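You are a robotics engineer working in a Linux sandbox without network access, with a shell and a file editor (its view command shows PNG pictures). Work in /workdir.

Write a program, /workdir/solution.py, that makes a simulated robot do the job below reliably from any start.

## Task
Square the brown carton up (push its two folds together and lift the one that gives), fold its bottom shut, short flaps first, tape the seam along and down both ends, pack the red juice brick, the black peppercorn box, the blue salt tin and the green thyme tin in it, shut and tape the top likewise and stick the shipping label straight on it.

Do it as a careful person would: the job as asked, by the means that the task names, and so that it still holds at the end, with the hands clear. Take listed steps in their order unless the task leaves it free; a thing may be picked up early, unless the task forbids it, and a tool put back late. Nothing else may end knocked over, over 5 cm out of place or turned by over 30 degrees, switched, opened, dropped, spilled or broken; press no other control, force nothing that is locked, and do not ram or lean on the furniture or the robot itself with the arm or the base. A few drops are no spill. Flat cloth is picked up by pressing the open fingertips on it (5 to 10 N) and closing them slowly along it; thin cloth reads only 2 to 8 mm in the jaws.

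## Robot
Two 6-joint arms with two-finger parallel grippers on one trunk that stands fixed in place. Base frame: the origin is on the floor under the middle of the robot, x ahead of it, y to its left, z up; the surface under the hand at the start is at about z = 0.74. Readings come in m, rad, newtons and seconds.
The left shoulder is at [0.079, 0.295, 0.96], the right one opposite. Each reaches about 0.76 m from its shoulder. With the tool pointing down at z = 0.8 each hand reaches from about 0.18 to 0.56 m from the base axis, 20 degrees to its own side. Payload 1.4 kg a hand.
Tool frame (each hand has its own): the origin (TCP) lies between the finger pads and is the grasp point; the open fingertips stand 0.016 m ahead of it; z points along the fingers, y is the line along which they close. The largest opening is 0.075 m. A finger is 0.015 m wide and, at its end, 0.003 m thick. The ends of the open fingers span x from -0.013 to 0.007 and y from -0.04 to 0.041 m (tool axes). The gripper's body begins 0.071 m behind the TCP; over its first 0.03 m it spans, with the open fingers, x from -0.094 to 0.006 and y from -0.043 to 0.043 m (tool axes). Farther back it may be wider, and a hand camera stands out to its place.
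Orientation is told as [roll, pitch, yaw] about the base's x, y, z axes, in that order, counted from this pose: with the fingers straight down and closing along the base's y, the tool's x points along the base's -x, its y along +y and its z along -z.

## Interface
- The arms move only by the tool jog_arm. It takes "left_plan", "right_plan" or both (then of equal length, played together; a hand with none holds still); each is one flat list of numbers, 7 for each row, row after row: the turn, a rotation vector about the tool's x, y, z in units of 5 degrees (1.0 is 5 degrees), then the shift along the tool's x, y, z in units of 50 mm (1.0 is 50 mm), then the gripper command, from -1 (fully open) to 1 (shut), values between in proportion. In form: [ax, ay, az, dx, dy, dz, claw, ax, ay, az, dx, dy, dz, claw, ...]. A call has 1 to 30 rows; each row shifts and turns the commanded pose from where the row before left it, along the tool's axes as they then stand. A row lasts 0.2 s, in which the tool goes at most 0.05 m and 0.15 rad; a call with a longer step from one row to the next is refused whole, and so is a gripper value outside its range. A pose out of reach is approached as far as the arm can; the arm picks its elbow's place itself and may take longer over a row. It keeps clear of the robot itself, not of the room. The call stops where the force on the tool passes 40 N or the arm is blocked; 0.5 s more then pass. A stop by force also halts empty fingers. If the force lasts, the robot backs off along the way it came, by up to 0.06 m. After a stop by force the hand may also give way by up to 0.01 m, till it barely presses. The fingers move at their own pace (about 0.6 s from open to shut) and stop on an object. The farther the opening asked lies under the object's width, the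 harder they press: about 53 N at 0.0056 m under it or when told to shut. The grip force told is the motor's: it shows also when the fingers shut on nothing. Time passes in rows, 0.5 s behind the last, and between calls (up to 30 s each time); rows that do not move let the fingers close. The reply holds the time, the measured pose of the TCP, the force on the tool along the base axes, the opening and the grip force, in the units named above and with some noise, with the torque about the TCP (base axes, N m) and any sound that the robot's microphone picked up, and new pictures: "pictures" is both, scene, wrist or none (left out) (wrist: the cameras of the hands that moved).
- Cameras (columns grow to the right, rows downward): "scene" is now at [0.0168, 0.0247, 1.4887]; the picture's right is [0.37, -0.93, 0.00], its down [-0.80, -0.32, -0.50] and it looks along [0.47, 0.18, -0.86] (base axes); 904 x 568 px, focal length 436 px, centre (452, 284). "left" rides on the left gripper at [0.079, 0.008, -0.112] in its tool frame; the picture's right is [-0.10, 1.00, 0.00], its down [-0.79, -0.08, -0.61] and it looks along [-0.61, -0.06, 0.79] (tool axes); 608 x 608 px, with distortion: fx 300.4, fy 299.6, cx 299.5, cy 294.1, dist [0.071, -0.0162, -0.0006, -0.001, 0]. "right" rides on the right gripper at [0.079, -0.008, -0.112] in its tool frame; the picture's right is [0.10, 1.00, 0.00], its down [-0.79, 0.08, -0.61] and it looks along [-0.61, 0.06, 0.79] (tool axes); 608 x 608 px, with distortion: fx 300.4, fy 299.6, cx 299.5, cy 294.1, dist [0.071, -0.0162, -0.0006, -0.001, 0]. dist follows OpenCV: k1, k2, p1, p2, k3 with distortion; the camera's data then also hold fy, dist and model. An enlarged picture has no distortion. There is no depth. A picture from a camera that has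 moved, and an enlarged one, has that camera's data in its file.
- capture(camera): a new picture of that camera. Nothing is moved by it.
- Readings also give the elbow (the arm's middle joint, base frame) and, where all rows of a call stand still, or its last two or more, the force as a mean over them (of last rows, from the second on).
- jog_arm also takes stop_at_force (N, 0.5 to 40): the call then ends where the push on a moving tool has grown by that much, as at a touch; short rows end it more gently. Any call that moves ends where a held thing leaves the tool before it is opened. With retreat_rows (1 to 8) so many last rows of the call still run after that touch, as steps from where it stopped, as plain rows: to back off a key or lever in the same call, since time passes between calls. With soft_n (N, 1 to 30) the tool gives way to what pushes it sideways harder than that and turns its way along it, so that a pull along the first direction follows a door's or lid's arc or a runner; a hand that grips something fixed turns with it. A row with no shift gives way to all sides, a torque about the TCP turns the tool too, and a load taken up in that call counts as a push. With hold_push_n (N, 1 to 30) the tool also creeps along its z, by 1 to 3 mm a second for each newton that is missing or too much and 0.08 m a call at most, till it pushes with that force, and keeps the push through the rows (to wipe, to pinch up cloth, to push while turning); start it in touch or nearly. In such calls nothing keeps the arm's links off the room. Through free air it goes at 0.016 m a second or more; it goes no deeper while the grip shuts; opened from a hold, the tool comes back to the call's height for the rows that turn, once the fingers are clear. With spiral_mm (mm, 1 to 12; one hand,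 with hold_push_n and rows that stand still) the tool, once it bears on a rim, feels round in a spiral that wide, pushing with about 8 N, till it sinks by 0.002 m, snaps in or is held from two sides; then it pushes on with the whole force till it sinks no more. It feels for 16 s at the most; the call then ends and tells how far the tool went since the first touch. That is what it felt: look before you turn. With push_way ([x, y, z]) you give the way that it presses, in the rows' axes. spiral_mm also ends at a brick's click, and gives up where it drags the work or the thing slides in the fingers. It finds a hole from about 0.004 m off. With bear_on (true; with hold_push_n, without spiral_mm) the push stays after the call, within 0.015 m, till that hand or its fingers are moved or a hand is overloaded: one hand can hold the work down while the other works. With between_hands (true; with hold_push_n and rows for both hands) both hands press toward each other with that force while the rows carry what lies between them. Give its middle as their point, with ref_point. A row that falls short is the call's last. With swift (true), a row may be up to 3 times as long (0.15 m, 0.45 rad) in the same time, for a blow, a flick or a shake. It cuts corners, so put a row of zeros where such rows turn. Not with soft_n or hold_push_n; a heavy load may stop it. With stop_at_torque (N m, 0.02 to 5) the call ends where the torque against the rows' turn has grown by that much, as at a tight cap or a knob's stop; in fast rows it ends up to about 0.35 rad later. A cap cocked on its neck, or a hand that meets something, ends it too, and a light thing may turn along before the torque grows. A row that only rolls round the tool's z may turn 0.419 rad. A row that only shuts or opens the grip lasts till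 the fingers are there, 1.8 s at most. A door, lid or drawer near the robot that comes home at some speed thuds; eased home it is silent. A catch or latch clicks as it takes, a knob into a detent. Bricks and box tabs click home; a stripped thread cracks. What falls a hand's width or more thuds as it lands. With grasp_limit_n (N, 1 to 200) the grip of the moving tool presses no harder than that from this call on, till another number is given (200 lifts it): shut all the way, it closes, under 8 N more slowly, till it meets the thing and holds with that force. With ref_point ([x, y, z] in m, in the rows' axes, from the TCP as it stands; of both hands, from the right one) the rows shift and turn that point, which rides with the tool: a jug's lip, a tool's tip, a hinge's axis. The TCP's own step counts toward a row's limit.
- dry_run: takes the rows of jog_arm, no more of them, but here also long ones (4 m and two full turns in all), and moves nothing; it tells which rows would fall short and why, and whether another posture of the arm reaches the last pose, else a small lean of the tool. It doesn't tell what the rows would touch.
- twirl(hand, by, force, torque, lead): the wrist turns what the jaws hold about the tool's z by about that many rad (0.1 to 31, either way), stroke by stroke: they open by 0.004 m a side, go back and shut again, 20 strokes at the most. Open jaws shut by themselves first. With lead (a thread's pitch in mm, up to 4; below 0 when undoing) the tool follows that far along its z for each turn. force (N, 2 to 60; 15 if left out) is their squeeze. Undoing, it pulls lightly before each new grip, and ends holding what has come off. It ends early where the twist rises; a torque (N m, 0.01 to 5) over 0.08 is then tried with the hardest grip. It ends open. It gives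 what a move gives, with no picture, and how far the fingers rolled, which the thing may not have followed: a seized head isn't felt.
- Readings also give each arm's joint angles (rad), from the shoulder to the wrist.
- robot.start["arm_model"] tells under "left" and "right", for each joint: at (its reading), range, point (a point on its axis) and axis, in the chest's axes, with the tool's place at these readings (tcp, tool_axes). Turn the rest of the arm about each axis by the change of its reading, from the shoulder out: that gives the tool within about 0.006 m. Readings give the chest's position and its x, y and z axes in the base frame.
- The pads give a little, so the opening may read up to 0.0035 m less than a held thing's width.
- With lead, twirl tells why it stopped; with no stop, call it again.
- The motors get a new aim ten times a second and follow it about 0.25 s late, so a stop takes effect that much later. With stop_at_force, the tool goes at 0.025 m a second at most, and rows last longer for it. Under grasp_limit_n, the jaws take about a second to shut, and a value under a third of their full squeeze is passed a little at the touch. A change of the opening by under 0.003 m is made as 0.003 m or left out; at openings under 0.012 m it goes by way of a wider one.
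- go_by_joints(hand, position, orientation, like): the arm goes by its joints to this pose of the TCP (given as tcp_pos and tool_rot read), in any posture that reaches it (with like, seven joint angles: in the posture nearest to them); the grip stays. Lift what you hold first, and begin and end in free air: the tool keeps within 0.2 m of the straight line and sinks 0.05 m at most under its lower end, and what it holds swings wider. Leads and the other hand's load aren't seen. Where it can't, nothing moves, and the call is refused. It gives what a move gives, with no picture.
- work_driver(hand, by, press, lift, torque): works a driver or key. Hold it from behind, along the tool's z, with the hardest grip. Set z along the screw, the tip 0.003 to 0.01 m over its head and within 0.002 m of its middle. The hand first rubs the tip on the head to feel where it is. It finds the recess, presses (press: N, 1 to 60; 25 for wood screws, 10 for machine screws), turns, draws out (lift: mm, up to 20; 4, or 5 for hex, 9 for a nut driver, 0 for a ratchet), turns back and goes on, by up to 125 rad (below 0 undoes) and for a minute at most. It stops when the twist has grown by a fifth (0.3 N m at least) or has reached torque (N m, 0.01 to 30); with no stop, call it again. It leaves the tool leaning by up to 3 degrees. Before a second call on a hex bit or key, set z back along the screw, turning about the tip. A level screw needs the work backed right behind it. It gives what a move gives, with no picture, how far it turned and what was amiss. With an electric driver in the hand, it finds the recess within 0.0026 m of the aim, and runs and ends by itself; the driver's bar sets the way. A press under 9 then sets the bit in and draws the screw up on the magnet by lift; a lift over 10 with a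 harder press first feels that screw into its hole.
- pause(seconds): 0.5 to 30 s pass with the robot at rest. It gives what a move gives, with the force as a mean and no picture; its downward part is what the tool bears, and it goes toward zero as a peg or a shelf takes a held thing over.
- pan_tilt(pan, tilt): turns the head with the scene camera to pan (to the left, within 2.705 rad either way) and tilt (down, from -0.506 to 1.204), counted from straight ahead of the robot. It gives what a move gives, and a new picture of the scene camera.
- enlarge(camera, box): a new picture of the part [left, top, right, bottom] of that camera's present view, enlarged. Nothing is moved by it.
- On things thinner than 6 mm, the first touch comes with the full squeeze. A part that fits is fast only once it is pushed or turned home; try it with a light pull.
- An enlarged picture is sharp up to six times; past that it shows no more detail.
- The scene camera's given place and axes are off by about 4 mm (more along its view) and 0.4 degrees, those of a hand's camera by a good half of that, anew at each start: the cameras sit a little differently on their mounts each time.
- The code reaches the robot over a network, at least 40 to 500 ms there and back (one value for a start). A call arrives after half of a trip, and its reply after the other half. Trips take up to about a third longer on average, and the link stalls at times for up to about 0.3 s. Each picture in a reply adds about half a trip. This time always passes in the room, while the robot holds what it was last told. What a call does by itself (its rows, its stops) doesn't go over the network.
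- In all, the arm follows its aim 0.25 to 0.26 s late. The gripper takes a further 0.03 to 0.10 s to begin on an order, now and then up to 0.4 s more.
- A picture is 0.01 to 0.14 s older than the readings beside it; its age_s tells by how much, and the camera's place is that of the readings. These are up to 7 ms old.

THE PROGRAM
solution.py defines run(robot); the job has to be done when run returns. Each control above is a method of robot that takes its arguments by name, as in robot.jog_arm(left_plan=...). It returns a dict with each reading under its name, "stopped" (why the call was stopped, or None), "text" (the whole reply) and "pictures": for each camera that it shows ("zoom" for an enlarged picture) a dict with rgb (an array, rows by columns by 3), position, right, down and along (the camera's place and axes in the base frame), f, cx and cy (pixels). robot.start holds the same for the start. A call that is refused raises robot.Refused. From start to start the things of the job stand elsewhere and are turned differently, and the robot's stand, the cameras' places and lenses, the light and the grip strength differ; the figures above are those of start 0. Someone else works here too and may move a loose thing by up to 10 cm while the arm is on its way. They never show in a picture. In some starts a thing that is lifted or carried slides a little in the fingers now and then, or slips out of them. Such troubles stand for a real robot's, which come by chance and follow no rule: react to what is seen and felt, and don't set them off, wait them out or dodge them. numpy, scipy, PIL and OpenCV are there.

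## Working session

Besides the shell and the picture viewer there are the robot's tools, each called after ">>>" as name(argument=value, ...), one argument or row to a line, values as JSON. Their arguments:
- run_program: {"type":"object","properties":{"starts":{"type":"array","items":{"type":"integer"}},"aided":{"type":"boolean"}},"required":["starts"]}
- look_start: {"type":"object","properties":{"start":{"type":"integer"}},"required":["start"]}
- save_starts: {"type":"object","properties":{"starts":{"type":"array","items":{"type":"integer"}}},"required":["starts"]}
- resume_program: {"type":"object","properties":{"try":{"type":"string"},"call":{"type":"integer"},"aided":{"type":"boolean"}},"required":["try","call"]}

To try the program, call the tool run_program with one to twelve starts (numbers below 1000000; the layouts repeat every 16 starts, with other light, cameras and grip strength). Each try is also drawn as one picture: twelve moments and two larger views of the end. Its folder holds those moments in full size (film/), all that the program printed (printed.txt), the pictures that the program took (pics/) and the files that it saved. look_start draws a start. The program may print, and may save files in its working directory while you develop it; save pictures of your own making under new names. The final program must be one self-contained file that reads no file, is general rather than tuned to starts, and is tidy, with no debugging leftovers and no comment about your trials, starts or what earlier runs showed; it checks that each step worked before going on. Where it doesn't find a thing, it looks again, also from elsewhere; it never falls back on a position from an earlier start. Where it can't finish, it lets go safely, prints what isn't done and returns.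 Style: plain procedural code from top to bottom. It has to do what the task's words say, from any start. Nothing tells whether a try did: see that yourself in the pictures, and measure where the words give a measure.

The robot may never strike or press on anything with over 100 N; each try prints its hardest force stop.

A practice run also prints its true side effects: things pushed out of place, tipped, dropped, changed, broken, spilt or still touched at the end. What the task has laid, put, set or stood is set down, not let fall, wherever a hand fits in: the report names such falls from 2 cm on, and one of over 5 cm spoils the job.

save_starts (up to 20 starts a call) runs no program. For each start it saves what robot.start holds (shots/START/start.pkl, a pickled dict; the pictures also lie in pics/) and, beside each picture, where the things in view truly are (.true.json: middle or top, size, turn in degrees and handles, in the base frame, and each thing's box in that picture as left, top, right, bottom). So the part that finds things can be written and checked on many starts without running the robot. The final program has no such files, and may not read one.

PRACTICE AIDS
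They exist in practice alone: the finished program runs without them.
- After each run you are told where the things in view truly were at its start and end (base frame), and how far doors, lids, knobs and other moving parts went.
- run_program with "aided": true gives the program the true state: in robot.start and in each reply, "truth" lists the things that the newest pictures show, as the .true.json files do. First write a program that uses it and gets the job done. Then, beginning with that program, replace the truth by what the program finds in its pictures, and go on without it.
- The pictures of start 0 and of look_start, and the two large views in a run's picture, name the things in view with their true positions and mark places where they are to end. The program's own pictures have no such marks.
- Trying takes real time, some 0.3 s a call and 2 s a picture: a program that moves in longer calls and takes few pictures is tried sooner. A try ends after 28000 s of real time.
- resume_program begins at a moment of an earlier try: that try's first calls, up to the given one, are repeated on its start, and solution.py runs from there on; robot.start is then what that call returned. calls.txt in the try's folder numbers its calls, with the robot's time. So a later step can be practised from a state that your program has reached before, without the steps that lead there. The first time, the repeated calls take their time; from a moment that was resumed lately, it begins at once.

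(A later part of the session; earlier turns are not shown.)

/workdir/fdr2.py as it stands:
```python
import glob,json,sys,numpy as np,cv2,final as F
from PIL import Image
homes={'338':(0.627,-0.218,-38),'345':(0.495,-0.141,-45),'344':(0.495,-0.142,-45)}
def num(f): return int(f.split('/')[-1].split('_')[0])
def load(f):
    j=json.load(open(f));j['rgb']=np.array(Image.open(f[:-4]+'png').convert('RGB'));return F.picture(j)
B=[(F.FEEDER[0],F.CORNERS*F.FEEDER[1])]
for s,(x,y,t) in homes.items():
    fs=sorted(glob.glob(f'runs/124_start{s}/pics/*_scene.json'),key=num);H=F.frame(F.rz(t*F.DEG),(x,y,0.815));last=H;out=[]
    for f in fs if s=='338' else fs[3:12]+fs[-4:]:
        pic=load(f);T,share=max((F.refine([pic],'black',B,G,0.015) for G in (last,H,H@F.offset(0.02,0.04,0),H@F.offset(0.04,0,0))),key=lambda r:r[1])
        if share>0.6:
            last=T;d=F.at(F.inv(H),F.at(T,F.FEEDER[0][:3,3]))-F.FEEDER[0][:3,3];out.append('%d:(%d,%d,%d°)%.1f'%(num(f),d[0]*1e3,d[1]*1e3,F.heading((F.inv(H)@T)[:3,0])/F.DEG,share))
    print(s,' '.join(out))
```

```bash
cd /workdir; grep -n "def locate" -A22 src/*.py | cut -d- -f3-; grep -n "def shove" -A25 src/*.py | cut -d- -f3-;  grep -n "def shoving_way" -A18 src/*.py | cut -d- -f3-; grep -n "def opening_ways" -A32 src/d_square.py
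```

```text
src/c_find.py:137:def locate(name):
    """Measure closely where a thing is, and search for it if it is not at its last place."""
    for _ in range(4):
        middle, size = middle_of(name); pics = [close_up(middle, size + 0.03)]; fit = check(name, pics)
        if name in ITEMS and 0 < fit < 0.8:
            G, share, kind = find(name, pics, S['at'][name], V(0.027, 0.027))
            P('  second look', round(fit, 2), round(share, 2))  # dev
            if share > fit + 0.1: set_thing(name, G, kind)
        if fit: return
        pics = look_at(middle)
        if pics and (check(name, pics) or check(name, pics, 0.025)): return
        G, share, kind = find(name, pics, S['at'][name], V(0.04, 0.04)) if pics else (None, 0, None)
        if share > SEEN.get(name, 0.6) + 0.1: return set_thing(name, G, kind)
        hunt(name)
    raise Failed('the %s cannot be made out' % name)
def calibrate_head():
    """Learn how the head's camera sits on its mount, from pictures of the flat carton with the head turned several ways."""
    C = S['at']['carton']; middle = at(C, SHEET[0][:3, 3]); bodies = KINDS['carton'][3]; pics = []
    for turn, tilt in ((0.6, 1.0), (0, 0.75), (-0.6, 1.0), (0, 1.2)):
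        turn_head(heading(middle) + turn, tilt); pics.append(close_up(middle, 0.2))
    spread = np.r_[[0.35 * D] * 3, 0.003, 0.003, 0.005, 0.02, 0.02, 0.1]
    x, share = fit_outline(pics, 'brown', lambda x: [(slid(C, x[6:]) @ B, points) for B, points in bodies], np.zeros(9), spread, (24, 12, 6, 4, 4), lambda x, pic: pic['told'] @ nudge(x[:6]))
    if share > 0.5: S['head'] = x[:6]; set_thing('carton', slid(C, x[6:]))
src/f_fold.py:195:def shove_carton(K, spot):
    """Push the carton along the table, to where both hands can get at its long walls."""
    choices = [(axis, far, 2 * axis, hand) for far in (0.03, 0.05, 0.07, 0.09) for axis in (*K[:3, :2].T, *-K[:3, :2].T) for hand in HANDS]
    def rate(how):
        G = shifted(K, how[0] * how[1]); yield clearance(panels(G, S['skew'], S['flaps'])) / 0.02
        yield from (rating + 0.8 for _, rating in tipping_ways(G, spot))
        yield shoving_way('carton', *how)[1] + 0.5
    how = make_room(rate, choices, [3 * how[1] for how in choices], K)[0]; S['least'] = -1.1; shove('carton', *how); measure(1, 6)
def tip_over():
    """Take the carton between both hands by its long walls, and lay it on its far end."""
    places = list(itertools.product(np.arange(0.34, 0.52, 0.03), (0, 0.02, -0.02), V(0, 3, -3, 6, -6) * D))
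    def rate(T): return (rating for _, rating in tipping_ways(S['K'], T))
    for shoves in range(3):
        spot, rating = make_room(rate, [place(*p) for p in places], [norm(V(x - 0.43, y)) + abs(t) / 2 for x, y, t in places])
        if rating > -0.5 or shoves == 2: break
        shove_carton(S['K'], place(0.37, 0, 0))
    (goal, _), (L, _), (R, _) = best(*tipping_ways(S['K'], spot))
    P('  tip', np.round(spot[:2, 3], 3), rating)  # dev
    def hold(k, force, speed=0.08):
        F = force * unit((L[k] - R[k])[:3, 3]); play({'left': bear('left', L[k], -F), 'right': bear('right', R[k], F)}, speed)
        loc(np.eye(4), k)  # dev
    travel('left', L[0], 0 if np.allclose(L[0][:3, :3], L[-1][:3, :3]) else 0.04); travel('right', R[0], 0.04)
    for hand, W in zip(HANDS, (L, R)): servo(hand, between(W[0], W[1], 0.5))
    hold(1, 5, 0.03); hold(2, 6, 0.04); hold(2, 9)
    if abs(norm(tip('left') - tip('right')) - WIDTH - 2 * BOARD) > 0.015: raise Failed('the carton is not between the hands')
    for k in range(3, len(L) - 1): hold(k, 9)

src/h_pack.py:63:def shove(name, axis, far, force, hand):
    """Push a thing along the table with about this force, harder while it lags, and sideways while it strays."""
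    (near, behind, *on, back, _, off), _ = best(shoving_way(name, axis, far, force, hand))[0]; step = (on[-1] - on[0])[:3, 3]; aside = np.cross(Z, axis); steer = 0
    P('  shove', name, hand, np.round(step, 3), round(_, 1))  # dev
    travel(hand, near, shoving_width(name)); go(hand, between(near, behind, 0.8)); servo(hand, behind, limit=5); part = 0.7
    for T in on:
        while True:
            push(hand, T, part * force + steer * norm(force) * aside, 0.04); lag = T[:3, 3] - tip(hand); steer = np.clip(steer + 6 * dot(lag, aside), -0.3, 0.3)
            P('    lag', np.round([dot(lag, axis), dot(lag, aside), lag[2]], 3), round(part, 2), round(steer, 2))  # dev
            if part > 1.35 or dot(lag, axis) < 0.004: break
            part += 0.12
    loc(on[-1], 'shoved')  # dev
    if name == 'carton': set_carton(shifted(S['K'], step), S['skew'], S['flaps'])
    else: set_thing(name, shifted(S['at'][name], step))
    push(hand, back, 0 * Z); go(hand, off)
src/h_pack.py:78:def shove_item(name):
    """Push an item that cannot be gripped where it lies along the table, to where it can."""
    G, half = S['things'][name][0]; choices = [(level(a * D), far, 2 * level(a * D), hand) for far in (0.04, 0.08, 0.12) for a in range(0, 360, 15) for hand in HANDS]
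    def rate(how):
        T = shifted(G, how[0] * how[1]); yield min(inside(T[:3, 3]) - 0.04, clearance([(between(G, T, t), half) for t in (0.33, 0.67, 1)], name) + 0.004) / 0.008
        yield any_grasp(name, T)[1]
        yield shoving_way(name, *how)[1]
    shove(name, *search(rate, choices, [3 * how[1] for how in choices])[0]); park(); locate(name)
# About where the carton will stand open for packing.
PACKING = place(0.44, -0.03, 160 * D) @ offset(0, 0, HEIGHT / 2 + BOARD)
def handy(name, G):
    """How well an item in this frame can be taken while the carton stands open for packing."""
    things = S['things']; S['things'] = things if 'packed' in things else dict(things, carton=panels(PACKING, 90 * D, V((90, 90, 90, 90), (-45, -52, 0, 0)) * D))
    rating = min(box_gap(b, G[:3, 3])[0] for b in S['things']['carton']) / 0.08, search(lambda how: [taking_way(name, G, *how)[1]], HOLDS[:8], np.zeros(8))[1]; S['things'] = things
    return min(rating)
def aloof(G):
    """How well an item in this frame keeps out of the room that the opening will take up."""
    return min([box_gap(b, G[:3, 3])[0] for b in S['busy']], default=1) / 0.04 - 1
def is_free(p, name):
    """Whether this spot is one that the right hand could put a small item on, were this item gone."""
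    return 0.22 < norm((p - BASE['right'])[:2]) < 0.56 and inside(p) > 0.045 and aloof(offset(*p)) > 0.3 and clearance([box(offset(*p), 0.05, 0.05, 0.03)], name) > 0.02
def move_item(name, work, least=0):
    """Set an item down on a free spot, far from the place of the work, and handy for packing if there is such a spot; if need be, by way of the other hand."""
    def carry_item():
        locate(name)
        if any_grasp(name, S['things'][name][0][0])[1] < 0: shove_item(name)
src/h_pack.py:49:def shoving_way(name, axis, far, force, hand):
    """The best way for both fingertips to push a thing so far with this force, on the side that faces away from this axis."""
    G, half = bulk(name); along = unit(force * V(1, 1, 0)); step = far * along; behind = G[:3, 3] - half[2] * Z - (axis + along / dot(along, axis)) / 2 * (dot(np.abs(axis @ G[:3, :3]), half) + 0.005)
    # The fingers come and go farther back where the label's free end sticks out over them.
    off = 0.035 if name == 'label' and dot(axis, G[:3, 0]) > 0.7 else 0.015
    stops = (0, off, 0.09), (0, off, 0), *[(part, 0, 0) for part in np.linspace(0, 1, 3 + 2 * (far > 0.09))], (1, off, 0), (1, off, 0.045), (1, off, 0.09)
    def way(pitch, roll, camera, height):
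        R = rz(heading(axis)) @ rx(roll * D) @ aim_axes(pitch * D, 0, camera * D); flank = (2 - height) * half[2] * max(-np.tan(pitch * D), 0)
        return [frame(R, behind + part * step - (back + flank) * axis + height * half[2] * Z - up * unit(R[:, 2] - 0.5 * Z)) for part, back, up in stops]
    options = ways(way, (55, 45, 30, 15, 0, -10, -20), ROLLS, (0, 180), (0.7, 1, 1.35))
    # Fingers that lean back and aside at once bear unevenly on the thing's upper edge, and turn it.
    options[1].reshape(7, 7, 2, 3)[5:, 1:] += 0.005
    moving = [(np.array([shifted(T, part * step) for part, _, _ in stops]), half) for T, half in S['things'][name]]
    return pick(hand, np.eye(4), options, 0.004, 0.9 * force, width=shoving_width(name), skip={name} - {'carton'}, touch=['carton'], tips=8, carton=moving + S['things']['carton'] * (name != 'carton'))
def shove(name, axis, far, force, hand):
    """Push a thing along the table with about this force, harder while it lags, and sideways while it strays."""
    (near, behind, *on, back, _, off), _ = best(shoving_way(name, axis, far, force, hand))[0]; step = (on[-1] - on[0])[:3, 3]; aside = np.cross(Z, axis); steer = 0
    P('  shove', name, hand, np.round(step, 3), round(_, 1))  # dev
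    travel(hand, near, shoving_width(name)); go(hand, between(near, behind, 0.8)); servo(hand, behind, limit=5); part = 0.7
166:def opening_ways(C):
167-    """The right hand's way under the back flap and over with it, and the left hand's onto the back wall, onto the front flap, and to the left fold."""
168-    flaps = [back_flap(np.eye(4), *state) for state in ((2, 42), (2, 65), (2,), (30,), (60,), (85,), (105,), (120,), (135,), (88, 45))]
169-    def way(flip, toward, slant, lean):
170-        R = aim_axes(lean * D, toward * D, (toward + 90 * flip) * D); grip = pinch(0, -1, slant, 0.032, flip) @ offset(0, 0, -0.002)
171-        return [from_below(R, p) for p in (V(-0.145, -0.2, 0.04), V(-0.145, -0.2, 0), flap_edge(42))] + [F @ grip for F in flaps] + [flaps[-1] @ grip @ offset(0, 0, -0.045)]
172-    W, rating = pick('right', C, ways(way, (1, -1), (0, 12, -12, 24), (90, 78, 102, 66, 114, 126), (48, 54)), 0.015, width=0.04, touch=['table'], skip=['arm', 'carton']); Q = ik('right', W)[0]
173-    yield W, rating
174-    presses = ways(lambda y, lean, toward, camera: [tool(lean, toward, camera, -0.015, y, z) for z in (0.05, 0.011)], (-0.1, -0.085, -0.07), (12, 20, 26), (-60, -30, -90), (180, 135, -135, 90, -90))
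175-    yield pick('left', C, presses, 0.02, width=0.04, touch=['table'], skip=['carton'], other=[*Q[:4], ik('right', shifted(W[2], C[:3, :3] @ V(0.02, 0.005, 0.02)))[0]])
176-    pins = ways(lambda x, y, lean, toward, camera: [tool(lean, toward, camera, x, y, 0.004) @ offset(0, 0, -back) for back in (0.08, 0, 0, 0, 0, 0, 0, 0, 0.08)], (-0.098, -0.108), (-0.07, -0.064), (48, 54, 42), (0, -12, -24, 12), (90, -90))
177-    yield pick('left', C, pins, 0.008, width=0, touch=['table', 'carton'], other=Q[5:10], carton=stages([raised(C, skew) for skew in (2, 2, 15, 30, 45, 60, 75, 102, 58)]))
178-    stops = ways(lambda lean, toward, camera, x: [tool(lean, toward, camera, x, 0.114 + y, z) for y, z in ((0.03, 0.07), (0, 0), (0.05, 0.08))], (45, 50, 40), (-90, -75, -60, -45), (-90, -120, 180), (-0.03, 0, -0.06))
179-    yield pick('left', C, stops, 0.008, width=0, touch=['table', 'carton'], other=Q[7:10], carton=stages([raised(C, skew) for skew in (58, 102, 102)]))
180-def opening_rating(C):
181-    yield min(sheet_room(C), inside(at(C, [(-0.14, -0.2, 0), (-0.11, -0.07, 0), (-0.06, 0.115, 0)]))) / 0.015
182-    yield from (clearance(panels(*raised(C, skew))) / 0.015 for skew in (135, 90))
183-    yield from (r for _, r in opening_ways(C))
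184-def opening_spots():
185-    """The frames that the flat carton may be opened in, and their prices."""
186-    C = sheet(); spots = [C] + [place(*p) for p in itertools.product(np.arange(0.42, 0.57, 0.02), np.arange(-0.13, 0.13, 0.025), np.arange(-32, 33, 8) * D)]
187-    return spots, np.array([0] + [0.3 + 0.5 * norm((T - C)[:3, 3]) + 0.1 * norm(T[:3, 0] - C[:3, 0]) + 2 * abs(T[0, 3] - 0.485) for T in spots[1:]])
188-def flap_is_up(): return S['flaps'][0, 2] < -30 * D
189-def place_sheet():
190-    """Bring the lying carton to where both hands can work on it."""
191-    goal, rating = make_room(opening_rating, *opening_spots())
192-    P('  opening spot', np.round(goal[:2, 3], 3), round(heading(goal[:3, 0]) / D), round(rating, 2))  # dev
193-    for moves in range(4):
194-        if min(opening_rating(sheet())) > min(rating, 0.8) - 0.3 - 0.2 * moves: return
195-        if S['skew'] > 12 * D or flap_is_up(): move_carton(lying(goal, S['skew']), 0)
196-        else: drag(sheet_path(sheet(), goal)[0])
197-        measure()
198-def raise_flap(C, above, low, grip, up, down):
```

```bash
cd /workdir; ls runs/124_start346 runs/124_start343; grep -n -i "force\|stopped" runs/124_start346/calls.txt | head -8 | cut -c1-300; grep -n -i "force\|stopped" runs/124_start343/calls.txt | head -8 | cut -c1-300; grep -n "home" src/*.py | cut -c1-220; timeout 200 python fdr2.py 2>&1 | tail
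```

```text
runs/124_start343:
calls.txt
film
film.png
pics
printed.txt
solution.py

runs/124_start346:
calls.txt
film
film.png
pics
printed.txt
solution.py
src/c_find.py:189:    del S['things']['unseen']; S['home'] = dict(S['at']); set_carton(lying(S['at']['carton'], 2 * D), 2 * D, np.zeros((2, 4)))
src/e_gun.py:54:        yield max(gun_reach(grip, S['home']['gun'], G) for grip in GRIPS)
src/i_room.py:25:    S['home']['gun'] = max(spots, key=lambda G: reach(G) + reach(between(S['at']['gun'], G, 0.7))); away = unit((S['home']['gun'] - S['at']['gun'])[:3, 3]); persist(draw_gun, drawn)
src/i_room.py:28:    home = S['home']['label']; x, y, _ = at(inv(home), G[:3, 3])
src/i_room.py:29:    return home @ offset(x, y / 2, 0) @ FEEDER[0], FEEDER[1] + abs(y) / 2 * Y
src/i_room.py:50:    free_gun(); things = dict(S['things']); home = S['at']['label']
src/i_room.py:53:        set_thing('label', G); yield 1 if G is home else clearance([lane(G)], 'label') / 0.008
src/i_room.py:56:    aside = search(rate, [home] + [home @ offset(*shift) for shift in shifts], np.r_[0, 0.35 + 1.4 * norm(np.array(shifts))])[0]
src/i_room.py:58:    P('  feeder', np.round(at(inv(home), aside[:3, 3]), 3), 'opening', np.round(goal[:2, 3], 3), round(heading(goal[:3, 0]) / D))  # dev
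src/i_room.py:59:    S['busy'] = [lane(aside), *panels(*raised(goal, 135)), *[(T @ SHEET[0], SHEET[1]) for T in sheet_path(sheet(), goal)[0]]]; set_thing('label', home); S['things'] = things
src/i_room.py:60:    def in_the_way(name): return aside is not home and aloof(S['at'][name]) < 0
src/i_room.py:62:    ahead = at(inv(home), aside[:3, 3])[0]; pushing_room = [lane(aside)] * (aside is not home) + [box(home @ offset(-0.06, 0, -0.05), 0.12, 0, 0.05)] * int(ahead > 0.01)
src/i_room.py:64:    for G in (home @ offset(ahead, 0, 0), aside) * (aside is not home): attempt(slide_feeder, G)
src/i_room.py:81:    def away(): return norm((S['at']['label'] - S['home']['label'])[:3, 3]) > 0.048
src/i_room.py:82:    goal = S['home']['label'] @ offset(0.015, 0, 0)
src/j_run.py:29:         ('putting the gun back', lambda: move_gun(S['home']['gun'])), ('putting the feeder back', feeder_back), ('sticking the label on', stick_label)]
338 0:(5,13,0°)0.8 3:(-4,17,0°)0.9 4:(7,11,0°)0.9 5:(2,15,0°)0.9 6:(3,15,0°)0.9 8:(9,9,0°)0.9 10:(6,2,0°)0.9 12:(6,10,0°)0.9 14:(5,13,0°)0.9 15:(0,16,0°)0.9 16:(8,8,0°)0.9 17:(5,13,0°)0.9 93:(5,13,0°)0.9 99:(5,13,0°)0.9 101:(5,13,0°)0.9 103:(5,13,0°)0.9 105:(5,13,0°)0.9 238:(5,59,1°)0.9 253:(5,59,1°)0.9 270:(5,59,1°)0.9 425:(5,58,2°)0.9 465:(6,59,1°)0.7 496:(5,58,1°)0.8 500:(5,58,1°)0.8 514:(5,58,2°)0.7 593:(6,59,1°)0.9 620:(5,59,1°)0.9 634:(6,59,1°)0.7 648:(5,59,1°)0.7 671:(6,59,1°)0.7 694:(6,59,1°)0.8 722:(6,59,1°)0.8 775:(5,59,1°)0.8 799:(5,59,1°)0.8 823:(5,59,1°)0.8 843:(6,59,1°)0.8 860:(5,59,1°)0.9 899:(5,59,1°)0.9 931:(5,59,1°)0.9 945:(5,59,1°)0.9 1026:(5,59,1°)0.9 1059:(5,59,1°)0.9 1070:(5,59,1°)0.9 1101:(10,58,1°)0.9 1124:(10,58,1°)0.9
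345 5:(-2,-3,0°)0.9 6:(-3,-3,1°)0.8 8:(-3,-1,0°)0.7 9:(-4,-2,0°)0.8 11:(-4,-2,1°)0.8 13:(-4,-2,1°)0.9 15:(-3,-3,1°)0.8 16:(-1,-3,0°)0.9 17:(-4,-2,1°)0.8 1287:(43,1,1°)0.9 1319:(44,1,2°)0.9 1342:(44,1,2°)0.9
344 5:(-3,9,0°)0.9 6:(-2,10,0°)0.8 8:(-2,10,0°)0.8 10:(1,11,0°)0.9 12:(1,13,0°)0.9 14:(-2,10,0°)0.8 15:(-4,7,0°)0.9 16:(0,12,0°)0.8 17:(-2,10,0°)0.8 1332:(19,12,0°)1.0 1355:(19,13,0°)1.0
```

```bash
cd /workdir; cat src/a_arm.py
```

```text
import itertools
import re
import cv2
import numpy as np
from scipy.spatial.transform import Rotation
HANDS = ('left', 'right')
OTHER = {'left': 'right', 'right': 'left'}
TABLE = 0.74
D = np.pi / 180
S = {}
class Failed(Exception): pass
def V(*a): return np.array(a, float)
X, Y, Z = np.eye(3)
DOWN = np.diag([-1., 1., -1.])
def norm(v): return np.linalg.norm(v, axis=-1)
def unit(v): return np.asarray(v, float) / norm(v)[..., None]
def expm(w): return cv2.Rodrigues(np.asarray(w, float))[0]
def logm(R): return Rotation.from_matrix(R).as_rotvec()
def rx(a): return expm(X * a)
def ry(a): return expm(Y * a)
def rz(a): return expm(Z * a)
def wrap(a): return (a + np.pi) % (2 * np.pi) - np.pi
def heading(v): return np.arctan2(v[1], v[0])
def level(a): return V(np.cos(a), np.sin(a), 0)
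def axes(z, x):
    z = unit(z); x = unit(np.asarray(x, float) - np.dot(x, z) * z)
    return np.column_stack([x, np.cross(z, x), z])
def frame(R, p):
    T = np.eye(4); T[:3, :3] = R; T[:3, 3] = p
    return T
def inv(T): return frame(T[:3, :3].T, -T[:3, :3].T @ T[:3, 3])
def at(T, *p): return np.asarray(p[0] if len(p) == 1 else p, float) @ T[:3, :3].T + T[:3, 3]
def shifted(T, d): return frame(T[:3, :3], T[:3, 3] + d)
def between(a, b, t): return frame(a[:3, :3] @ expm(logm(a[:3, :3].T @ b[:3, :3]) * t), a[:3, 3] + (b[:3, 3] - a[:3, 3]) * t)
# ---- the arms; a pose is the frame of the fingertips
BASE = {'left': V(0.06, 0.3, 0.96), 'right': V(0.06, -0.3, 0.96)}
UPPER, FORE, FORE_BEND, LINK = 0.264, np.hypot(0.245, 0.06), np.arctan2(0.06, 0.245), 0.074
TCP = V(0, 0, -0.016)
WRIST = V(-0.044, 0, -0.1823)
LOW = V(-2.58, -1.535, 0.035, -1.535, -1.535, -2.059)
HIGH = V(2.58, 2.059, 3.054, 1.535, 1.535, 2.059)
STIFF = V(80, 80, 80, 10, 10, 10)
SAG = 0.12
S['fix'] = {h: np.zeros(24) for h in HANDS}
def dot(a, b): return np.sum(a * b, -1)
def ideal_joints(hand, T):
    T = np.asarray(T); x, z = T[..., :3, 0], T[..., :3, 2]
    w = T[..., :3, 3] + T[..., :3, :3] @ WRIST - BASE[hand]
    turn = np.arctan2(w[..., 1], w[..., 0])
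    out = np.stack([np.cos(turn), np.sin(turn), 0 * turn], -1)
    swing = np.arcsin(np.clip(dot(z, np.cross(Z, out)), -1, 1))
    dip = np.arctan2(-z[..., 2], dot(z, out))
    r, h = dot(w, out) - 0.02 - LINK * np.cos(dip), w[..., 2] + LINK * np.sin(dip)
    d = np.hypot(r, h)
    bend = np.arccos(np.clip((d * d - UPPER ** 2 - FORE ** 2) / (2 * UPPER * FORE), -1, 1))
    shoulder = np.arctan2(r, h) - np.arctan2(FORE * np.sin(bend), UPPER + FORE * np.cos(bend))
    x0 = -np.sin(dip)[..., None] * out - np.cos(dip)[..., None] * Z
    q = np.stack([turn, shoulder, bend + FORE_BEND, wrap(dip + np.pi / 2 - shoulder - bend - FORE_BEND), swing, np.arctan2(dot(np.cross(x0, x), z), dot(x0, x))], -1)
    return q, d
def ideal_links(hand, q):
    q = np.asarray(q, float)[..., None]; c, s = np.cos, np.sin
    out = c(q[..., 0, :]) * X + s(q[..., 0, :]) * Y
    lean = lambda a: s(a) * out + c(a) * Z
    a = q[..., 1, :] + q[..., 2, :]; b = a + q[..., 3, :]
    shoulder = BASE[hand] + 0.02 * out
    elbow = shoulder + UPPER * lean(q[..., 1, :])
    f = elbow + FORE * lean(a - FORE_BEND); w = f + LINK * lean(b)
    z = lean(b) * c(q[..., 4, :]) + np.cross(Z, out) * s(q[..., 4, :]); x0 = lean(b + np.pi / 2)
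    x = x0 * c(q[..., 5, :]) + np.cross(z, x0) * s(q[..., 5, :])
    T = np.zeros(q.shape[:-2] + (4, 4)); T[..., 3, 3] = 1
    T[..., :3, :3] = np.stack([x, np.cross(z, x), z], -1); T[..., :3, 3] = w - T[..., :3, :3] @ WRIST
    balls = [shoulder + (elbow - shoulder) * t for t in (0.5, 0.75, 1)] + [f - t * lean(a) for t in (0.22, 0.16, 0.11, 0.055, 0)] + [w - 0.062 * x0, (w + f) / 2 - 0.03 * x0]
    return T, np.stack(balls, -2)
ARM_RADII = V(0.06, 0.06, 0.05, 0.08, 0.045, 0.042, 0.04, 0.044, 0.04, 0.034)
def nudge(x): return frame(expm(x[:3]), x[3:])
def slack(q, fix):
    """How far the joints truly stand from their readings: a fixed part and the sag under the arm's weight."""
    a = q[..., 1] + q[..., 2]; b = a + q[..., 3]
    wrist = 1.1 * np.sin(b); elbow = wrist + 4.4 * np.sin(a - FORE_BEND)
    load = np.stack([0 * a, elbow + 7.8 * np.sin(q[..., 1]), elbow, wrist, 0.43 * np.cos(b) * np.sin(q[..., 4]), 0 * a], -1)
    return fix[:6] + (SAG + fix[6:12]) * load / STIFF
def seat(hand, fix): return shifted(nudge(fix[12:18]), BASE[hand] - expm(fix[12:15]) @ BASE[hand])
def links(hand, q, fix=None):
    """True poses for joint readings, and the middles of the balls that cover the arm."""
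    fix = S['fix'][hand] if fix is None else fix; q = np.asarray(q, float)
    T, arm = ideal_links(hand, q + slack(q, fix)); B = seat(hand, fix)
    return B @ T, at(B, arm)
def fk(hand, q): return links(hand, q)[0]
def ik(hand, T):
    """Joint readings for true poses, and how far (rad) they keep from the arm's limits."""
    q, d = ideal_joints(hand, inv(seat(hand, S['fix'][hand])) @ np.asarray(T)); q = q - slack(q - slack(q, S['fix'][hand]), S['fix'][hand])
    return q, np.minimum(np.minimum(q - LOW, HIGH - q).min(-1), (UPPER + FORE - d) * 10)
FINGER = np.array([(0.002, 0.001, -0.003, 0.003), (-0.008, 0.001, -0.003, 0.003), (0.001, 0.002, -0.016, 0.004), (-0.014, 0.002, -0.016, 0.004), (0, 0.003, -0.031, 0.005), (-0.022, 0.003, -0.031, 0.005),
                   (-0.002, 0.007, -0.051, 0.008), (-0.02, 0.007, -0.051, 0.008), (-0.038, 0.007, -0.051, 0.008), (-0.058, 0.009, -0.066, 0.01), (-0.006, 0.014, -0.076, 0.014), (-0.04, 0.014, -0.076, 0.014), (-0.078, 0.012, -0.079, 0.013)])
PALM = np.array([(-0.044, 0, -0.182, 0.033), (-0.044, 0, -0.146, 0.031), (0.085, 0, -0.138, 0.02), (0.055, 0, -0.143, 0.013), (0.033, 0, -0.145, 0.012), (0.01, 0, -0.147, 0.012)]
                + [(x, y, -0.103, 0.017) for x in (-0.078, -0.044, -0.01) for y in (-0.028, 0, 0.028)])
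RAIL = np.array([(-0.092, y, -0.088, 0.006) for y in (-0.046, 0.046)])
def hand_balls(width, held=None):
    one = FINGER + V(0, width / 2, 0, 0)
    return np.vstack([np.stack([one, one * V(1, -1, 1, 1)], 1).reshape(-1, 4), PALM] + ([] if held is None else [held]))
def balls(hand, q, width=None, fix=None):
    T, arm = links(hand, q, fix)
    b = hand_balls(S['width'][hand] if width is None else width, S['held'][hand] if fix is None else RAIL)
    return np.concatenate([b[:, :3] @ np.swapaxes(T[..., :3, :3], -1, -2) + T[..., None, :3, 3], arm], -2), np.r_[b[:, 3], ARM_RADII]
def carry(hand, T, b): S['held'][hand] = None if b is None else np.column_stack([at(T, b[:, :3]), b[:, 3]])
def box(T, *size): return T, V(*size) / 2
def box_gap(b, P):
    d = np.abs((P - b[0][..., None, :3, 3]) @ b[0][..., :3, :3]) - b[1]
    return norm(np.maximum(d, 0)) + np.minimum(d.max(-1), 0)
# The robot keeps its arms out of this box, as they stand by their readings.
BODY = box(frame(np.eye(3), (0, 0, 0.8)), 0.318, 0.876, 0.19)
AS_READ = np.r_[np.zeros(6), np.full(6, -SAG), np.zeros(12)]
def off_body(hand, q, width=None):
    P, r = balls(hand, q, width, AS_READ)
    return (box_gap(BODY, P) - r).min(-1)
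def gap(hand, q, width=None, touch=(), skip=(), tips=16, other=None, carton=None):
    """The least room (m) round the arm. The fingertips may touch the things in touch; those in skip don't count."""
    P, r = balls(hand, q, width); least = np.full(P.shape[:-2], 1.0)
    for name, boxes in {**S['things'], **({'carton': carton} if carton else {})}.items():
        if name in skip: continue
        k = tips if name in touch else 0
        for b in boxes: least = np.minimum(least, (box_gap(b, P[..., k:, :]) - r[k:]).min(-1))
    if 'arm' not in skip:
        O, o = balls(OTHER[hand], np.reshape([joints(OTHER[hand]), S['aim'][OTHER[hand]]] if other is None else other, (-1, 6))); O, o = O.reshape(-1, 3), np.tile(o, len(O))
        d2 = dot(P, P)[..., None] + dot(O, O) - 2 * P @ O.T
        least = np.minimum(least, (np.sqrt(np.maximum(d2, 0)) - r[:, None] - o).min((-1, -2)) - S['apart'])
    n = len(r) - len(ARM_RADII)
    own = norm(P[..., :n, None, :] - P[..., None, n:n + 3, :]) - r[:n, None] - 0.05; shoulders = norm(P[..., :n, None, :] - np.array(list(BASE.values()))) - r[:n, None] - 0.068
    body = off_body(hand, q, width)
    return np.min([least, own.min((-1, -2)), shoulders.min((-1, -2)), body, 3 * body - 0.012], 0)
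def jacobian(hand, q, point=V(0, 0, 0)):
    T = fk(hand, q + 1e-4 * np.vstack([np.zeros(6), np.eye(6)]))
    p = T[:, :3, 3] + T[:, :3, :3] @ point
    return np.hstack([p[1:] - p[0], logm(T[1:, :3, :3] @ T[0, :3, :3].T)]).T / 1e-4
def give(hand, q, force, point=V(0, 0, 0)):
    """How far the soft joints yield while the hand pushes with this force, short of where the robot deems the arm blocked."""
    J = jacobian(hand, q, point)[:3]; yielded = J.T @ force / STIFF
    return yielded * min(1, 0.1 / (norm(J @ yielded) + 1e-9))
def droop(hand, Q):
    """How far the joints yield under what the hand holds."""
    return np.array([give(hand, q, *S['load'][hand]) if S['load'][hand] else 0 * q for q in Q])
def felt(hand, point=V(0, 0, 0)):
    q = joints(hand)
    return np.linalg.lstsq(jacobian(hand, q, point)[:3].T / STIFF[:, None], S['aim'][hand] - q, rcond=None)[0]
# ---- calls
def reading(hand):
    r = S['last']; R = Rotation.from_euler('xyz', r[hand + '_tool_rot']).as_matrix() @ DOWN
    return frame(R, r[hand + '_tcp_pos'] - R @ TCP)
def pose(hand): return fk(hand, joints(hand))
def tip(hand): return pose(hand)[:3, 3]
def joints(hand): return ideal_joints(hand, reading(hand))[0]
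def opening(hand): return S['last'][hand + '_opening']
def begin(robot):
    S.update(robot=robot, last=robot.start, n=0, apart=0.005, missed=[], busy=[], heard='', adrift=set(), held={h: None for h in HANDS}, load={h: None for h in HANDS}, taken={h: None for h in HANDS}, rng=np.random.default_rng(0), head=np.zeros(6), at={}, kind={}, taped=np.zeros(2, bool))
    S['mount'] = {h: inv(reading(h)) @ camera_frame(robot.start['pictures'][h]) for h in HANDS if h in robot.start['pictures']}; S['size'] = 904, 568
    S['aim'], S['sent'] = [{h: joints(h) for h in HANDS} for _ in range(2)]
    S['width'] = {h: min(opening(h), 0.075) for h in HANDS}
    S['things'] = {'table': [box(frame(np.eye(3), (0.5, 0, TABLE - 0.1)), 3, 3, 0.2)], 'plate': [box(frame(np.eye(3), (0, 0, 0.87)), 0.314, 0.866, 0.05)],
                   'mast': [box(frame(np.eye(3), (-0.04, 0, 1.25)), 0.08, 0.08, 0.7)]}
def call(name, **kw):
    S['n'] += 1  # dev
    try: r = getattr(S['robot'], name)(**kw)
    except S['robot'].Refused as error: raise Failed('the robot refuses: %s' % error)
    if 'left_tcp_pos' in r: S['last'] = r
    S['heard'] += ' '.join(re.findall('heard:(.*)', r['text']))
    truth()  # dev
    return r
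def note(hand, sent): S['sent'][hand] = sent; S['aim'][hand] = sent - droop(hand, [sent - droop(hand, [sent])[0]])[0]
def play(ways, speed=0.24, widths=None, shortfalls=0, **kw):
    """Send the arms' aims through lists of joint angles of equal length."""
    S['width'].update(widths or {})
    ways = {h: np.vstack([S['sent'][h], np.clip(w + droop(h, w), LOW + V(0, 0, 0.4, 0, 0, 0) + 0.02, HIGH - 0.02)]) for h, w in ways.items()}
    n = len(next(iter(ways.values()))); fine = np.linspace(0, n - 1, 8 * n - 7)
    along = lambda w, t: np.stack([np.interp(t, np.arange(n), c) for c in w.T], -1)
    cost = np.full(len(fine) - 1, 1e-6)
    for h, w in ways.items():
        Q = along(w, fine); T = fk(h, Q)
        turn = norm(logm(np.swapaxes(T[:-1, :3, :3], 1, 2) @ T[1:, :3, :3]))
        cost = np.max([cost, norm(np.diff(T[:, :3, 3] + T[:, :3, :3] @ TCP, axis=0)) / 0.2 / speed, turn / min(0.14, speed * 1.2), np.abs(np.diff(Q, axis=0)).max(1) / 0.2], 0)
    total = np.r_[0, np.cumsum(cost)]
    times = np.interp(np.linspace(0, total[-1], int(np.ceil(total[-1] * 1.03)) + 1), total, fine)
    ways = {h: along(w, times) for h, w in ways.items()}
    for i in range(0, len(times) - 1, 30):
        plans = {}
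        for h, w in ways.items():
            T = ideal_links(h, w[i:i + 31])[0] @ frame(np.eye(3), TCP); step = np.linalg.inv(T[:-1]) @ T[1:]
            claw = np.full(len(step), np.clip(1 - S['width'][h] / 0.0375, -1, 1))
            plans[h + '_plan'] = np.column_stack([logm(step[:, :3, :3]) / (5 * D), step[:, :3, 3] / 0.05, claw]).ravel().tolist()
        r = call('jog_arm', **plans, **kw)
        for h, w in ways.items(): note(h, w[i:i + 31][-1])
        extra = [l for l in r['text'].split('\n') if not l.startswith(('t:', 'left_', 'right_', 'chest', 'head', 'stops so far', 'left joints', 'right joints'))]  # dev
        P('#%d t=%.1f' % (S['n'], r['t']), ' | '.join('%s p=%s F=%s o=%.4f' % (h[0], tip(h), np.round(felt(h), 1), opening(h)) for h in ways), *extra)  # dev
        if r['stopped'] or 'out of reach' in r['text']:
            P('!!', r['stopped'], *[(np.round(w[i], 2), np.round(w[min(i + int(re.search(r'row (\d+)', r['stopped'] or r['text'])[1]), len(w) - 1)], 2), np.round(joints(h), 2), r[h + '_joint angles']) for h, w in ways.items() if r['stopped']])  # dev
            bearing = {h: [S['aim'][h]] for h in HANDS if h not in ways and norm(felt(h)) > 3}
            row = min(i + int(re.search(r'row (\d+)', r['stopped'] or r['text'])[1]), len(times) - 1)
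            for h in HANDS if r['stopped'] else ways: note(h, joints(h) if r['stopped'] else ways[h][row - bool(re.search(h + " hand out of reach.*robot's body", r['text']))]); S['adrift'].add(h)
            P('   ft', *[S['last'][h + '_ft_force'] for h in HANDS])  # dev
            if 'left the tool' in r['text'] and all(S['held'][h] is None for h in ways):
                if bearing: play(bearing)
                return play({h: w[row:] for h, w in ways.items()}, speed, **kw)
            short = re.search(r'short by ([\d.]+) m and ([\d.]+) rad', r['text'])
            if r['stopped'] or not short or float(short[1]) > 0.01 or float(short[2]) > 0.15 or shortfalls > 4:
                S['apart'] += 0.008 * ('other arm' in r['text'])
                raise Failed(r['stopped'] or 'out of reach')
            return play({h: w[row + 1:] for h, w in ways.items()}, speed, None, shortfalls + 1, **kw) if row + 1 < len(times) else r
    return r
def line(hand, poses, start=None, step=0.012):
    """Joint angles along straight lines through the poses."""
    way, a = [], fk(hand, S['aim'][hand]) if start is None else start
    for b in poses:
        n = int(max(norm(b[:3, 3] - a[:3, 3]) / step, norm(logm(a[:3, :3].T @ b[:3, :3])) / 0.08)) + 1
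        way += [between(a, b, (k + 1) / n) for k in range(n)]; a = b
    q, m = ik(hand, way)
    if m.min() < 0: P('UNREACHABLE', hand, q[m.argmin()], m.min())  # dev
    return q
def go(hand, *poses, speed=0.1, width=None, **kw):
    return play({hand: line(hand, poses)}, speed, None if width is None else {hand: width}, **kw)
def jaws(hand, width, **kw): return play({hand: [S['aim'][hand]]}, widths={hand: width}, **kw)
def bear(hand, T, force=0 * Z, point=0 * Z):
    """The aims with which the hand stands at these poses while it pushes with these forces, or with less where the aims would lie in the robot's body."""
    q = ik(hand, np.reshape(T, (-1, 4, 4)))[0]; aims = [a + np.outer(np.linspace(1, 0.4, 7), give(hand, a, f, point)) for a, f in zip(q, np.broadcast_to(force, (len(q), 3)))]
    return [Q[np.minimum(off_body(hand, Q), 0.004).argmax()] for Q in aims]
def push(hand, T, force, speed=0.06, point=0 * Z, **kw): return play({hand: bear(hand, T, force, point)}, speed, **kw)
def servo(hand, T, times=2, speed=0.06, limit=15):
    """Go to a pose, making up for what the joints lag, with no more than this force."""
    goal = ik(hand, T)[0]; off = S['aim'][hand] - joints(hand)
    for i in range(times):
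        if i: off = S['aim'][hand] - goal + 0.9 * (goal - joints(hand))
        force = norm(np.linalg.lstsq(jacobian(hand, goal)[:3].T / STIFF[:, None], off, rcond=None)[0])
        play({hand: [goal + off * min(1, limit / (force + 1e-9))]}, speed)
def outreach(q):
    """How far the wrist keeps from the upright through the shoulder, where its poses no longer tell the arm's turn."""
    a = q[..., 1] + q[..., 2]
    return 0.02 + UPPER * np.sin(q[..., 1]) + FORE * np.sin(a - FORE_BEND) + LINK * np.sin(a + q[..., 3])
def route(hand, a, b, room=0.025, **kw):
    """A free way through joint space from a to b; near its ends it may be as tight as they are."""
    ends = gap(hand, np.array([a, b]), **kw); rng = S['rng']
    def free(u, v):
        Q = np.linspace(u, v, int(np.abs(u - v).max() / 0.04) + 2)
        need = np.minimum(room, np.minimum(ends[0] - 0.002 + 0.05 * norm(Q - a), ends[1] - 0.002 + 0.05 * norm(Q - b)))
        return outreach(Q).min() > min(0.024, outreach(a), outreach(b)) - 0.002 and (gap(hand, Q, **kw) >= need).all()
    if free(a, b): return [b]
    trees = [[(a, None)], [(b, None)]]
    def trace(node): return [] if node is None else trace(node[1]) + [node[0]]
    for k in range(1200):
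        one, two = trees[k % 2], trees[1 - k % 2]
        goal = np.clip(a + (b - a) * rng.random() + rng.normal(size=6) * rng.choice([0.2, 0.5, 1.0]) + V(0, -0.2, 0, 0, 0, 0), LOW + V(0.1, 0.8, 0.7, 0.1, 0.3, 0.1), HIGH - V(0.1, 0.1, 0.3, 0.1, 0.3, 0.1))
        near = min(one, key=lambda n: norm(n[0] - goal)); q = near[0] + (goal - near[0]) * min(1, 0.5 / norm(goal - near[0]))
        if not free(near[0], q): continue
        one.append((q, near)); meet = min(two, key=lambda n: norm(n[0] - q))
        if free(q, meet[0]):
            way = trace(one[-1]) + trace(meet)[::-1]; way = way[::-1] if k % 2 else way
            for _ in range(30):
                way = [p for u, v in zip(way, way[1:]) for p in ([u, (u + v) / 2] if len(way) < 6 else [u])] + [b]
                i, j = sorted(rng.choice(len(way), 2, replace=False))
                if j > i + 1 and free(way[i], way[j]): way = way[:i + 1] + way[j:]
            return way[1:]
    if room > 0.005: return route(hand, a, b, room / 2.5, **kw)
    P('TROUBLE route', np.round(a, 2), np.round(b, 2), ends, why(hand, fk(hand, np.array([a, b])), 0.02, **kw), [f.name for f in __import__('traceback').extract_stack()[-5:-2]])  # dev
    raise Failed('no free way for the %s hand' % hand)
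def travel(hand, goal, width=None, speed=0.24, **kw):
    q = ik(hand, goal)[0] if np.ndim(goal) == 2 else goal
    wide = max(S['width'][hand], width or 0) if width is None or norm(q - S['aim'][hand]) < 0.8 else width
    play({hand: route(hand, S['aim'][hand], q, width=wide, **kw)}, speed, None if width is None else {hand: width})
    if hand in S['adrift']: settle(hand, S['sent'][hand]); S['adrift'].remove(hand)
def settle(hand, q):
    """Tell the robot outright where the hand is to stand, as rows only say how it moves."""
    T = ideal_links(hand, q)[0]; turn = Rotation.from_matrix(T[:3, :3] @ DOWN).as_euler('xyz')
    call('go_by_joints', hand=hand, position=at(T, TCP).tolist(), orientation=turn.tolist(), like=list(S['last'][hand + '_joint angles'])); note(hand, q)
    P('sync', hand, np.round(felt(hand), 1), S['last']['t'], S['last']['text'][:150])  # dev
def ways(make, *ranges):
    """The lists of poses that make gives for all settings, and a small price for those that come later in their ranges."""
    index = list(itertools.product(*[range(len(r)) for r in ranges]))
    WHICH.append([[r[i] for r, i in zip(ranges, k)] for k in index])  # dev
    return np.array([make(*[r[i] for r, i in zip(ranges, k)]) for k in index]), np.sum(index, 1) * 3e-4, WHICH[-1]
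def pick(hand, T, options, enough=0.02, force=None, **kw):
    """The best of these ways, laid into the frame T, and its room and reach as a share of enough; a force must not bend the wrist too far."""
    poses = T @ options[0]; q, m = ik(hand, poses)
    score = np.minimum(m.min(1) * 0.1, (1.5 - np.abs(np.diff(q, axis=1)).max((1, 2), initial=0)) * 0.1); ok = score > 0
    if ok.any(): score[ok] = np.minimum(score[ok], gap(hand, q[ok], **kw).min(1))
    if force is not None: score[ok] = np.minimum(score[ok], [0.07 * (0.22 - norm(force @ jacobian(hand, Q[len(Q) // 2])[:3] / STIFF)) for Q in q[ok]])
    score = np.minimum(score, enough) - ~ok; k = (score - options[1]).argmax()
    if not S.get('quiet'): P('  chose', hand, options[2][k], round(score[k], 4), why(hand, poses[k], enough, **kw))  # dev
    return poses[k], score[k] / enough
def aim_axes(lean, toward, camera):
    """Fingers tilted by lean from straight down toward a heading, with the camera on the side of another heading."""
    return expm(level(toward - np.pi / 2) * lean) @ rz(camera + np.pi) @ DOWN
def tool(lean, toward, camera, *p):
    """A pose with the fingers tilted from straight down toward a heading, and the camera so far round from that heading, in degrees."""
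    return frame(aim_axes(lean * D, toward * D, (toward + camera) * D), p[0] if len(p) == 1 else p)
def place(x, y, turn): return frame(rz(turn), V(x, y, TABLE))
CORNERS = np.array(list(itertools.product((-1, 1), repeat=3)), float)
GRID = np.array(list(itertools.product(np.linspace(-1, 1, 7), np.linspace(-1, 1, 5), [0])))
def clearance(boxes, own='carton'):
    """The least room between these boards and the other things."""
    P = np.vstack([at(T, GRID * half) for T, half in boxes])
    others = [b for name, group in S['things'].items() if name != own for b in group[name == 'table':]]
    O = np.vstack([at(T, CORNERS * half) for T, half in others])
    return min([box_gap(b, P).min() for b in others] + [box_gap(b, O).min() for b in boxes])
def inside(P):
    """How far these points keep from the table's edges."""
    return (TOP[1][:2] - np.abs(at(inv(S['at']['table']), P)[..., :2])).min()
def search(rate, choices, prices):
    """The choice with the best rating less its price; a rating is 1 at most."""
    best = -np.inf, None
    quiet = S.get('quiet'); S['quiet'] = True  # dev
    for k in np.argsort(prices):
        if 1 - prices[k] <= best[0]: break
        worst = 1
        for r in rate(choices[k]):
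            worst = min(worst, r)
            if worst - prices[k] <= best[0]: break
        else: best = worst - prices[k], choices[k], worst
    S['quiet'] = quiet  # dev
    if not quiet: P('  search', np.round(best[2], 2), 'price %.2f' % (best[2] - best[0]))  # dev
    return best[1:]
```

```bash
cd /workdir; head -3 runs/124_start346/calls.txt | cut -c1-400; grep -n "go_by_joints" runs/124_start346/calls.txt | head -20 | cut -c1-200; echo;  grep -n "go_by_joints" runs/124_start343/calls.txt | head -20 | cut -c1-200; cat runs/124_start346/printed.txt | head; grep -n -B8 -A6 "!! .*force" runs/120_start197/printed.txt | head -60 | cut -c1-330
```

```text
1 2.1 s jog_arm
2 4.6 s jog_arm
3 5.8 s pan_tilt
191:191 296.4 s go_by_joints
192:192 297.2 s go_by_joints
198:198 306.2 s go_by_joints
200:200 309.9 s go_by_joints

215:215 419.2 s go_by_joints
216:216 420.4 s go_by_joints
222:222 431.7 s go_by_joints
224:224 436.5 s go_by_joints
381:381 781.6 s go_by_joints
391:391 804.7 s go_by_joints
767:767 1515.6 s go_by_joints
777:777 1538.7 s go_by_joints
Now finding the things.
Now making room.
Now squaring the carton up.
  Setback: stopped in row 6 (left hand): the force on the tool passed its limit at 40 N (the readings are from after the stop); the commanded pose is now the measured one.
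Now standing it bottom up.
Now folding the bottom.
Now taping the bottom.
Now turning the carton over.
Now packing.
Now folding the top.
```

```bash
cd /workdir; ls runs | grep -c .; ls -d runs/120_start197; grep -n "^!!" runs/120_start197/printed.txt | head -5 | cut -c1-420; for f in runs/12[0-3]_start*/printed.txt runs/11[5-9]_start*/printed.txt; do grep -H -n "^!!.*left hand.*force" $f | cut -c1-400; done; sed -n 183,192p runs/124_start346/calls.txt
```

```text
360
runs/120_start197
183 280.4 s jog_arm
184 281.2 s jog_arm
185 282.3 s jog_arm
186 284.8 s jog_arm
187 287.0 s jog_arm
188 288.6 s jog_arm
189 293.7 s jog_arm
190 295.6 s jog_arm
191 296.4 s go_by_joints
192 297.2 s go_by_joints
```

```bash
cd /workdir; grep -n "!!" runs/120_start197/printed.txt | head -5 | cut -c1-420; grep -n "passed its limit" runs/1[12]*_start*/printed.txt | cut -c1-200 | head -30; grep -n -A60 "^def restore" src/z_dev.py | head -90; cat b.sh
```

```text
runs/124_start343/printed.txt:4:  Setback: stopped in row 2 (left hand): the force on the tool passed its limit at 42 N (the readings are from after the stop); the commanded pose is now the measured o
runs/124_start345/printed.txt:7:  Setback: stopped in row 4 (right hand): the force on the tool passed its limit at 40 N (the readings are from after the stop); the commanded pose is now the measured 
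runs/124_start345/printed.txt:17:  Setback: stopped in row 1 (left hand): the force on the tool passed its limit at 40 N (the readings are from after the stop); the commanded pose is now the measured 
runs/124_start346/printed.txt:4:  Setback: stopped in row 6 (left hand): the force on the tool passed its limit at 40 N (the readings are from after the stop); the commanded pose is now the measured o
22:def restore():
23-    import base64, zlib
24-    truth()
25-    if 'STATE' not in globals(): return 0
26-    s, t = pickle.loads(zlib.decompress(base64.b64decode(STATE[1]))); S.update(s); TR.update(t); S['sent'] = s.get('sent', dict(s['aim'])); S['taped'] = s['taped'] if np.ndim(s.get('taped')) else np.array([s['step'] > 5, s['step'] > 9])
27-    return S['step']
28-LAST = 99
29-import pickle
30-np.set_printoptions(suppress=True, precision=4, linewidth=200)
31-LOG = []
32-def P(*a):
33-    if not LOG: LOG.append(open('log.txt', 'w'))
34-    print(*a, file=LOG[0], flush=True)
35-def loc(C,tag):
36-    show(tag);P('      ',*['%s %s %s'%(h[0],np.round(at(inv(C),tip(h)),3),np.round(C[:3,:3].T@felt(h),1)) for h in HANDS])
37-def draw(pic,solids,name):
38-    im=np.ascontiguousarray(pic['rgb'].astype(np.uint8)[:,:,::-1]);im[pic['hidden']>0,0]=140
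39-    for group in solids:
40-        for u in outline(pic,group)[3]: cv2.circle(im,tuple(int(a) for a in u),1,(255,255,0),-1)
41-    cv2.imwrite(name,im)
42-def report(tag,pic=None):
43-    T,h=S['things']['carton'][0];c=truth().get('brown carton')
44-    P('  ==',tag,'front wall err',c and np.round((T[:3,3]-c['centre'])*1e3),'K',np.round(S['K'][:3,3],3),'long axis %.1f skew %.1f'%(heading(S['K'][:3,0])/D,S['skew']/D),np.round(S['flaps']/D).astype(int).tolist());show()
45-    if pic is not None: draw(pic,[solids(S['things']['carton'])],'fit_%03d.jpg'%S['n'])
46-def versus(name,T,tag=''):
47-    t=TR.get({'gun': 'red tape gun', 'label': 'shipping label', 'carton': 'brown carton'}.get(name, name))
48-    e=t and wrap(heading(T[:3,0])-t['yaw']*D-np.pi/2*(name in ('label','carton')))
49-    P('  at',name.split()[0],tag,np.round(T[:3,3],3),round(heading(T[:3,0])/D),*(('err',np.round((T[:3,3]-t['centre'])*1e3).astype(int),0 if 'tin' in name else round((wrap(2*e)/2 if name in ITEMS else e)/D,1)) if t else ()))
# b.sh [last step] [run mark]
L=${1:-99}; [ $# -gt 0 ] && shift; python mk.py src/*.py "$@"; sed -i "s/^LAST = 99/LAST = $L/" solution.py; python -m pyflakes solution.py 2>/dev/null; python -c "import solution"
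```

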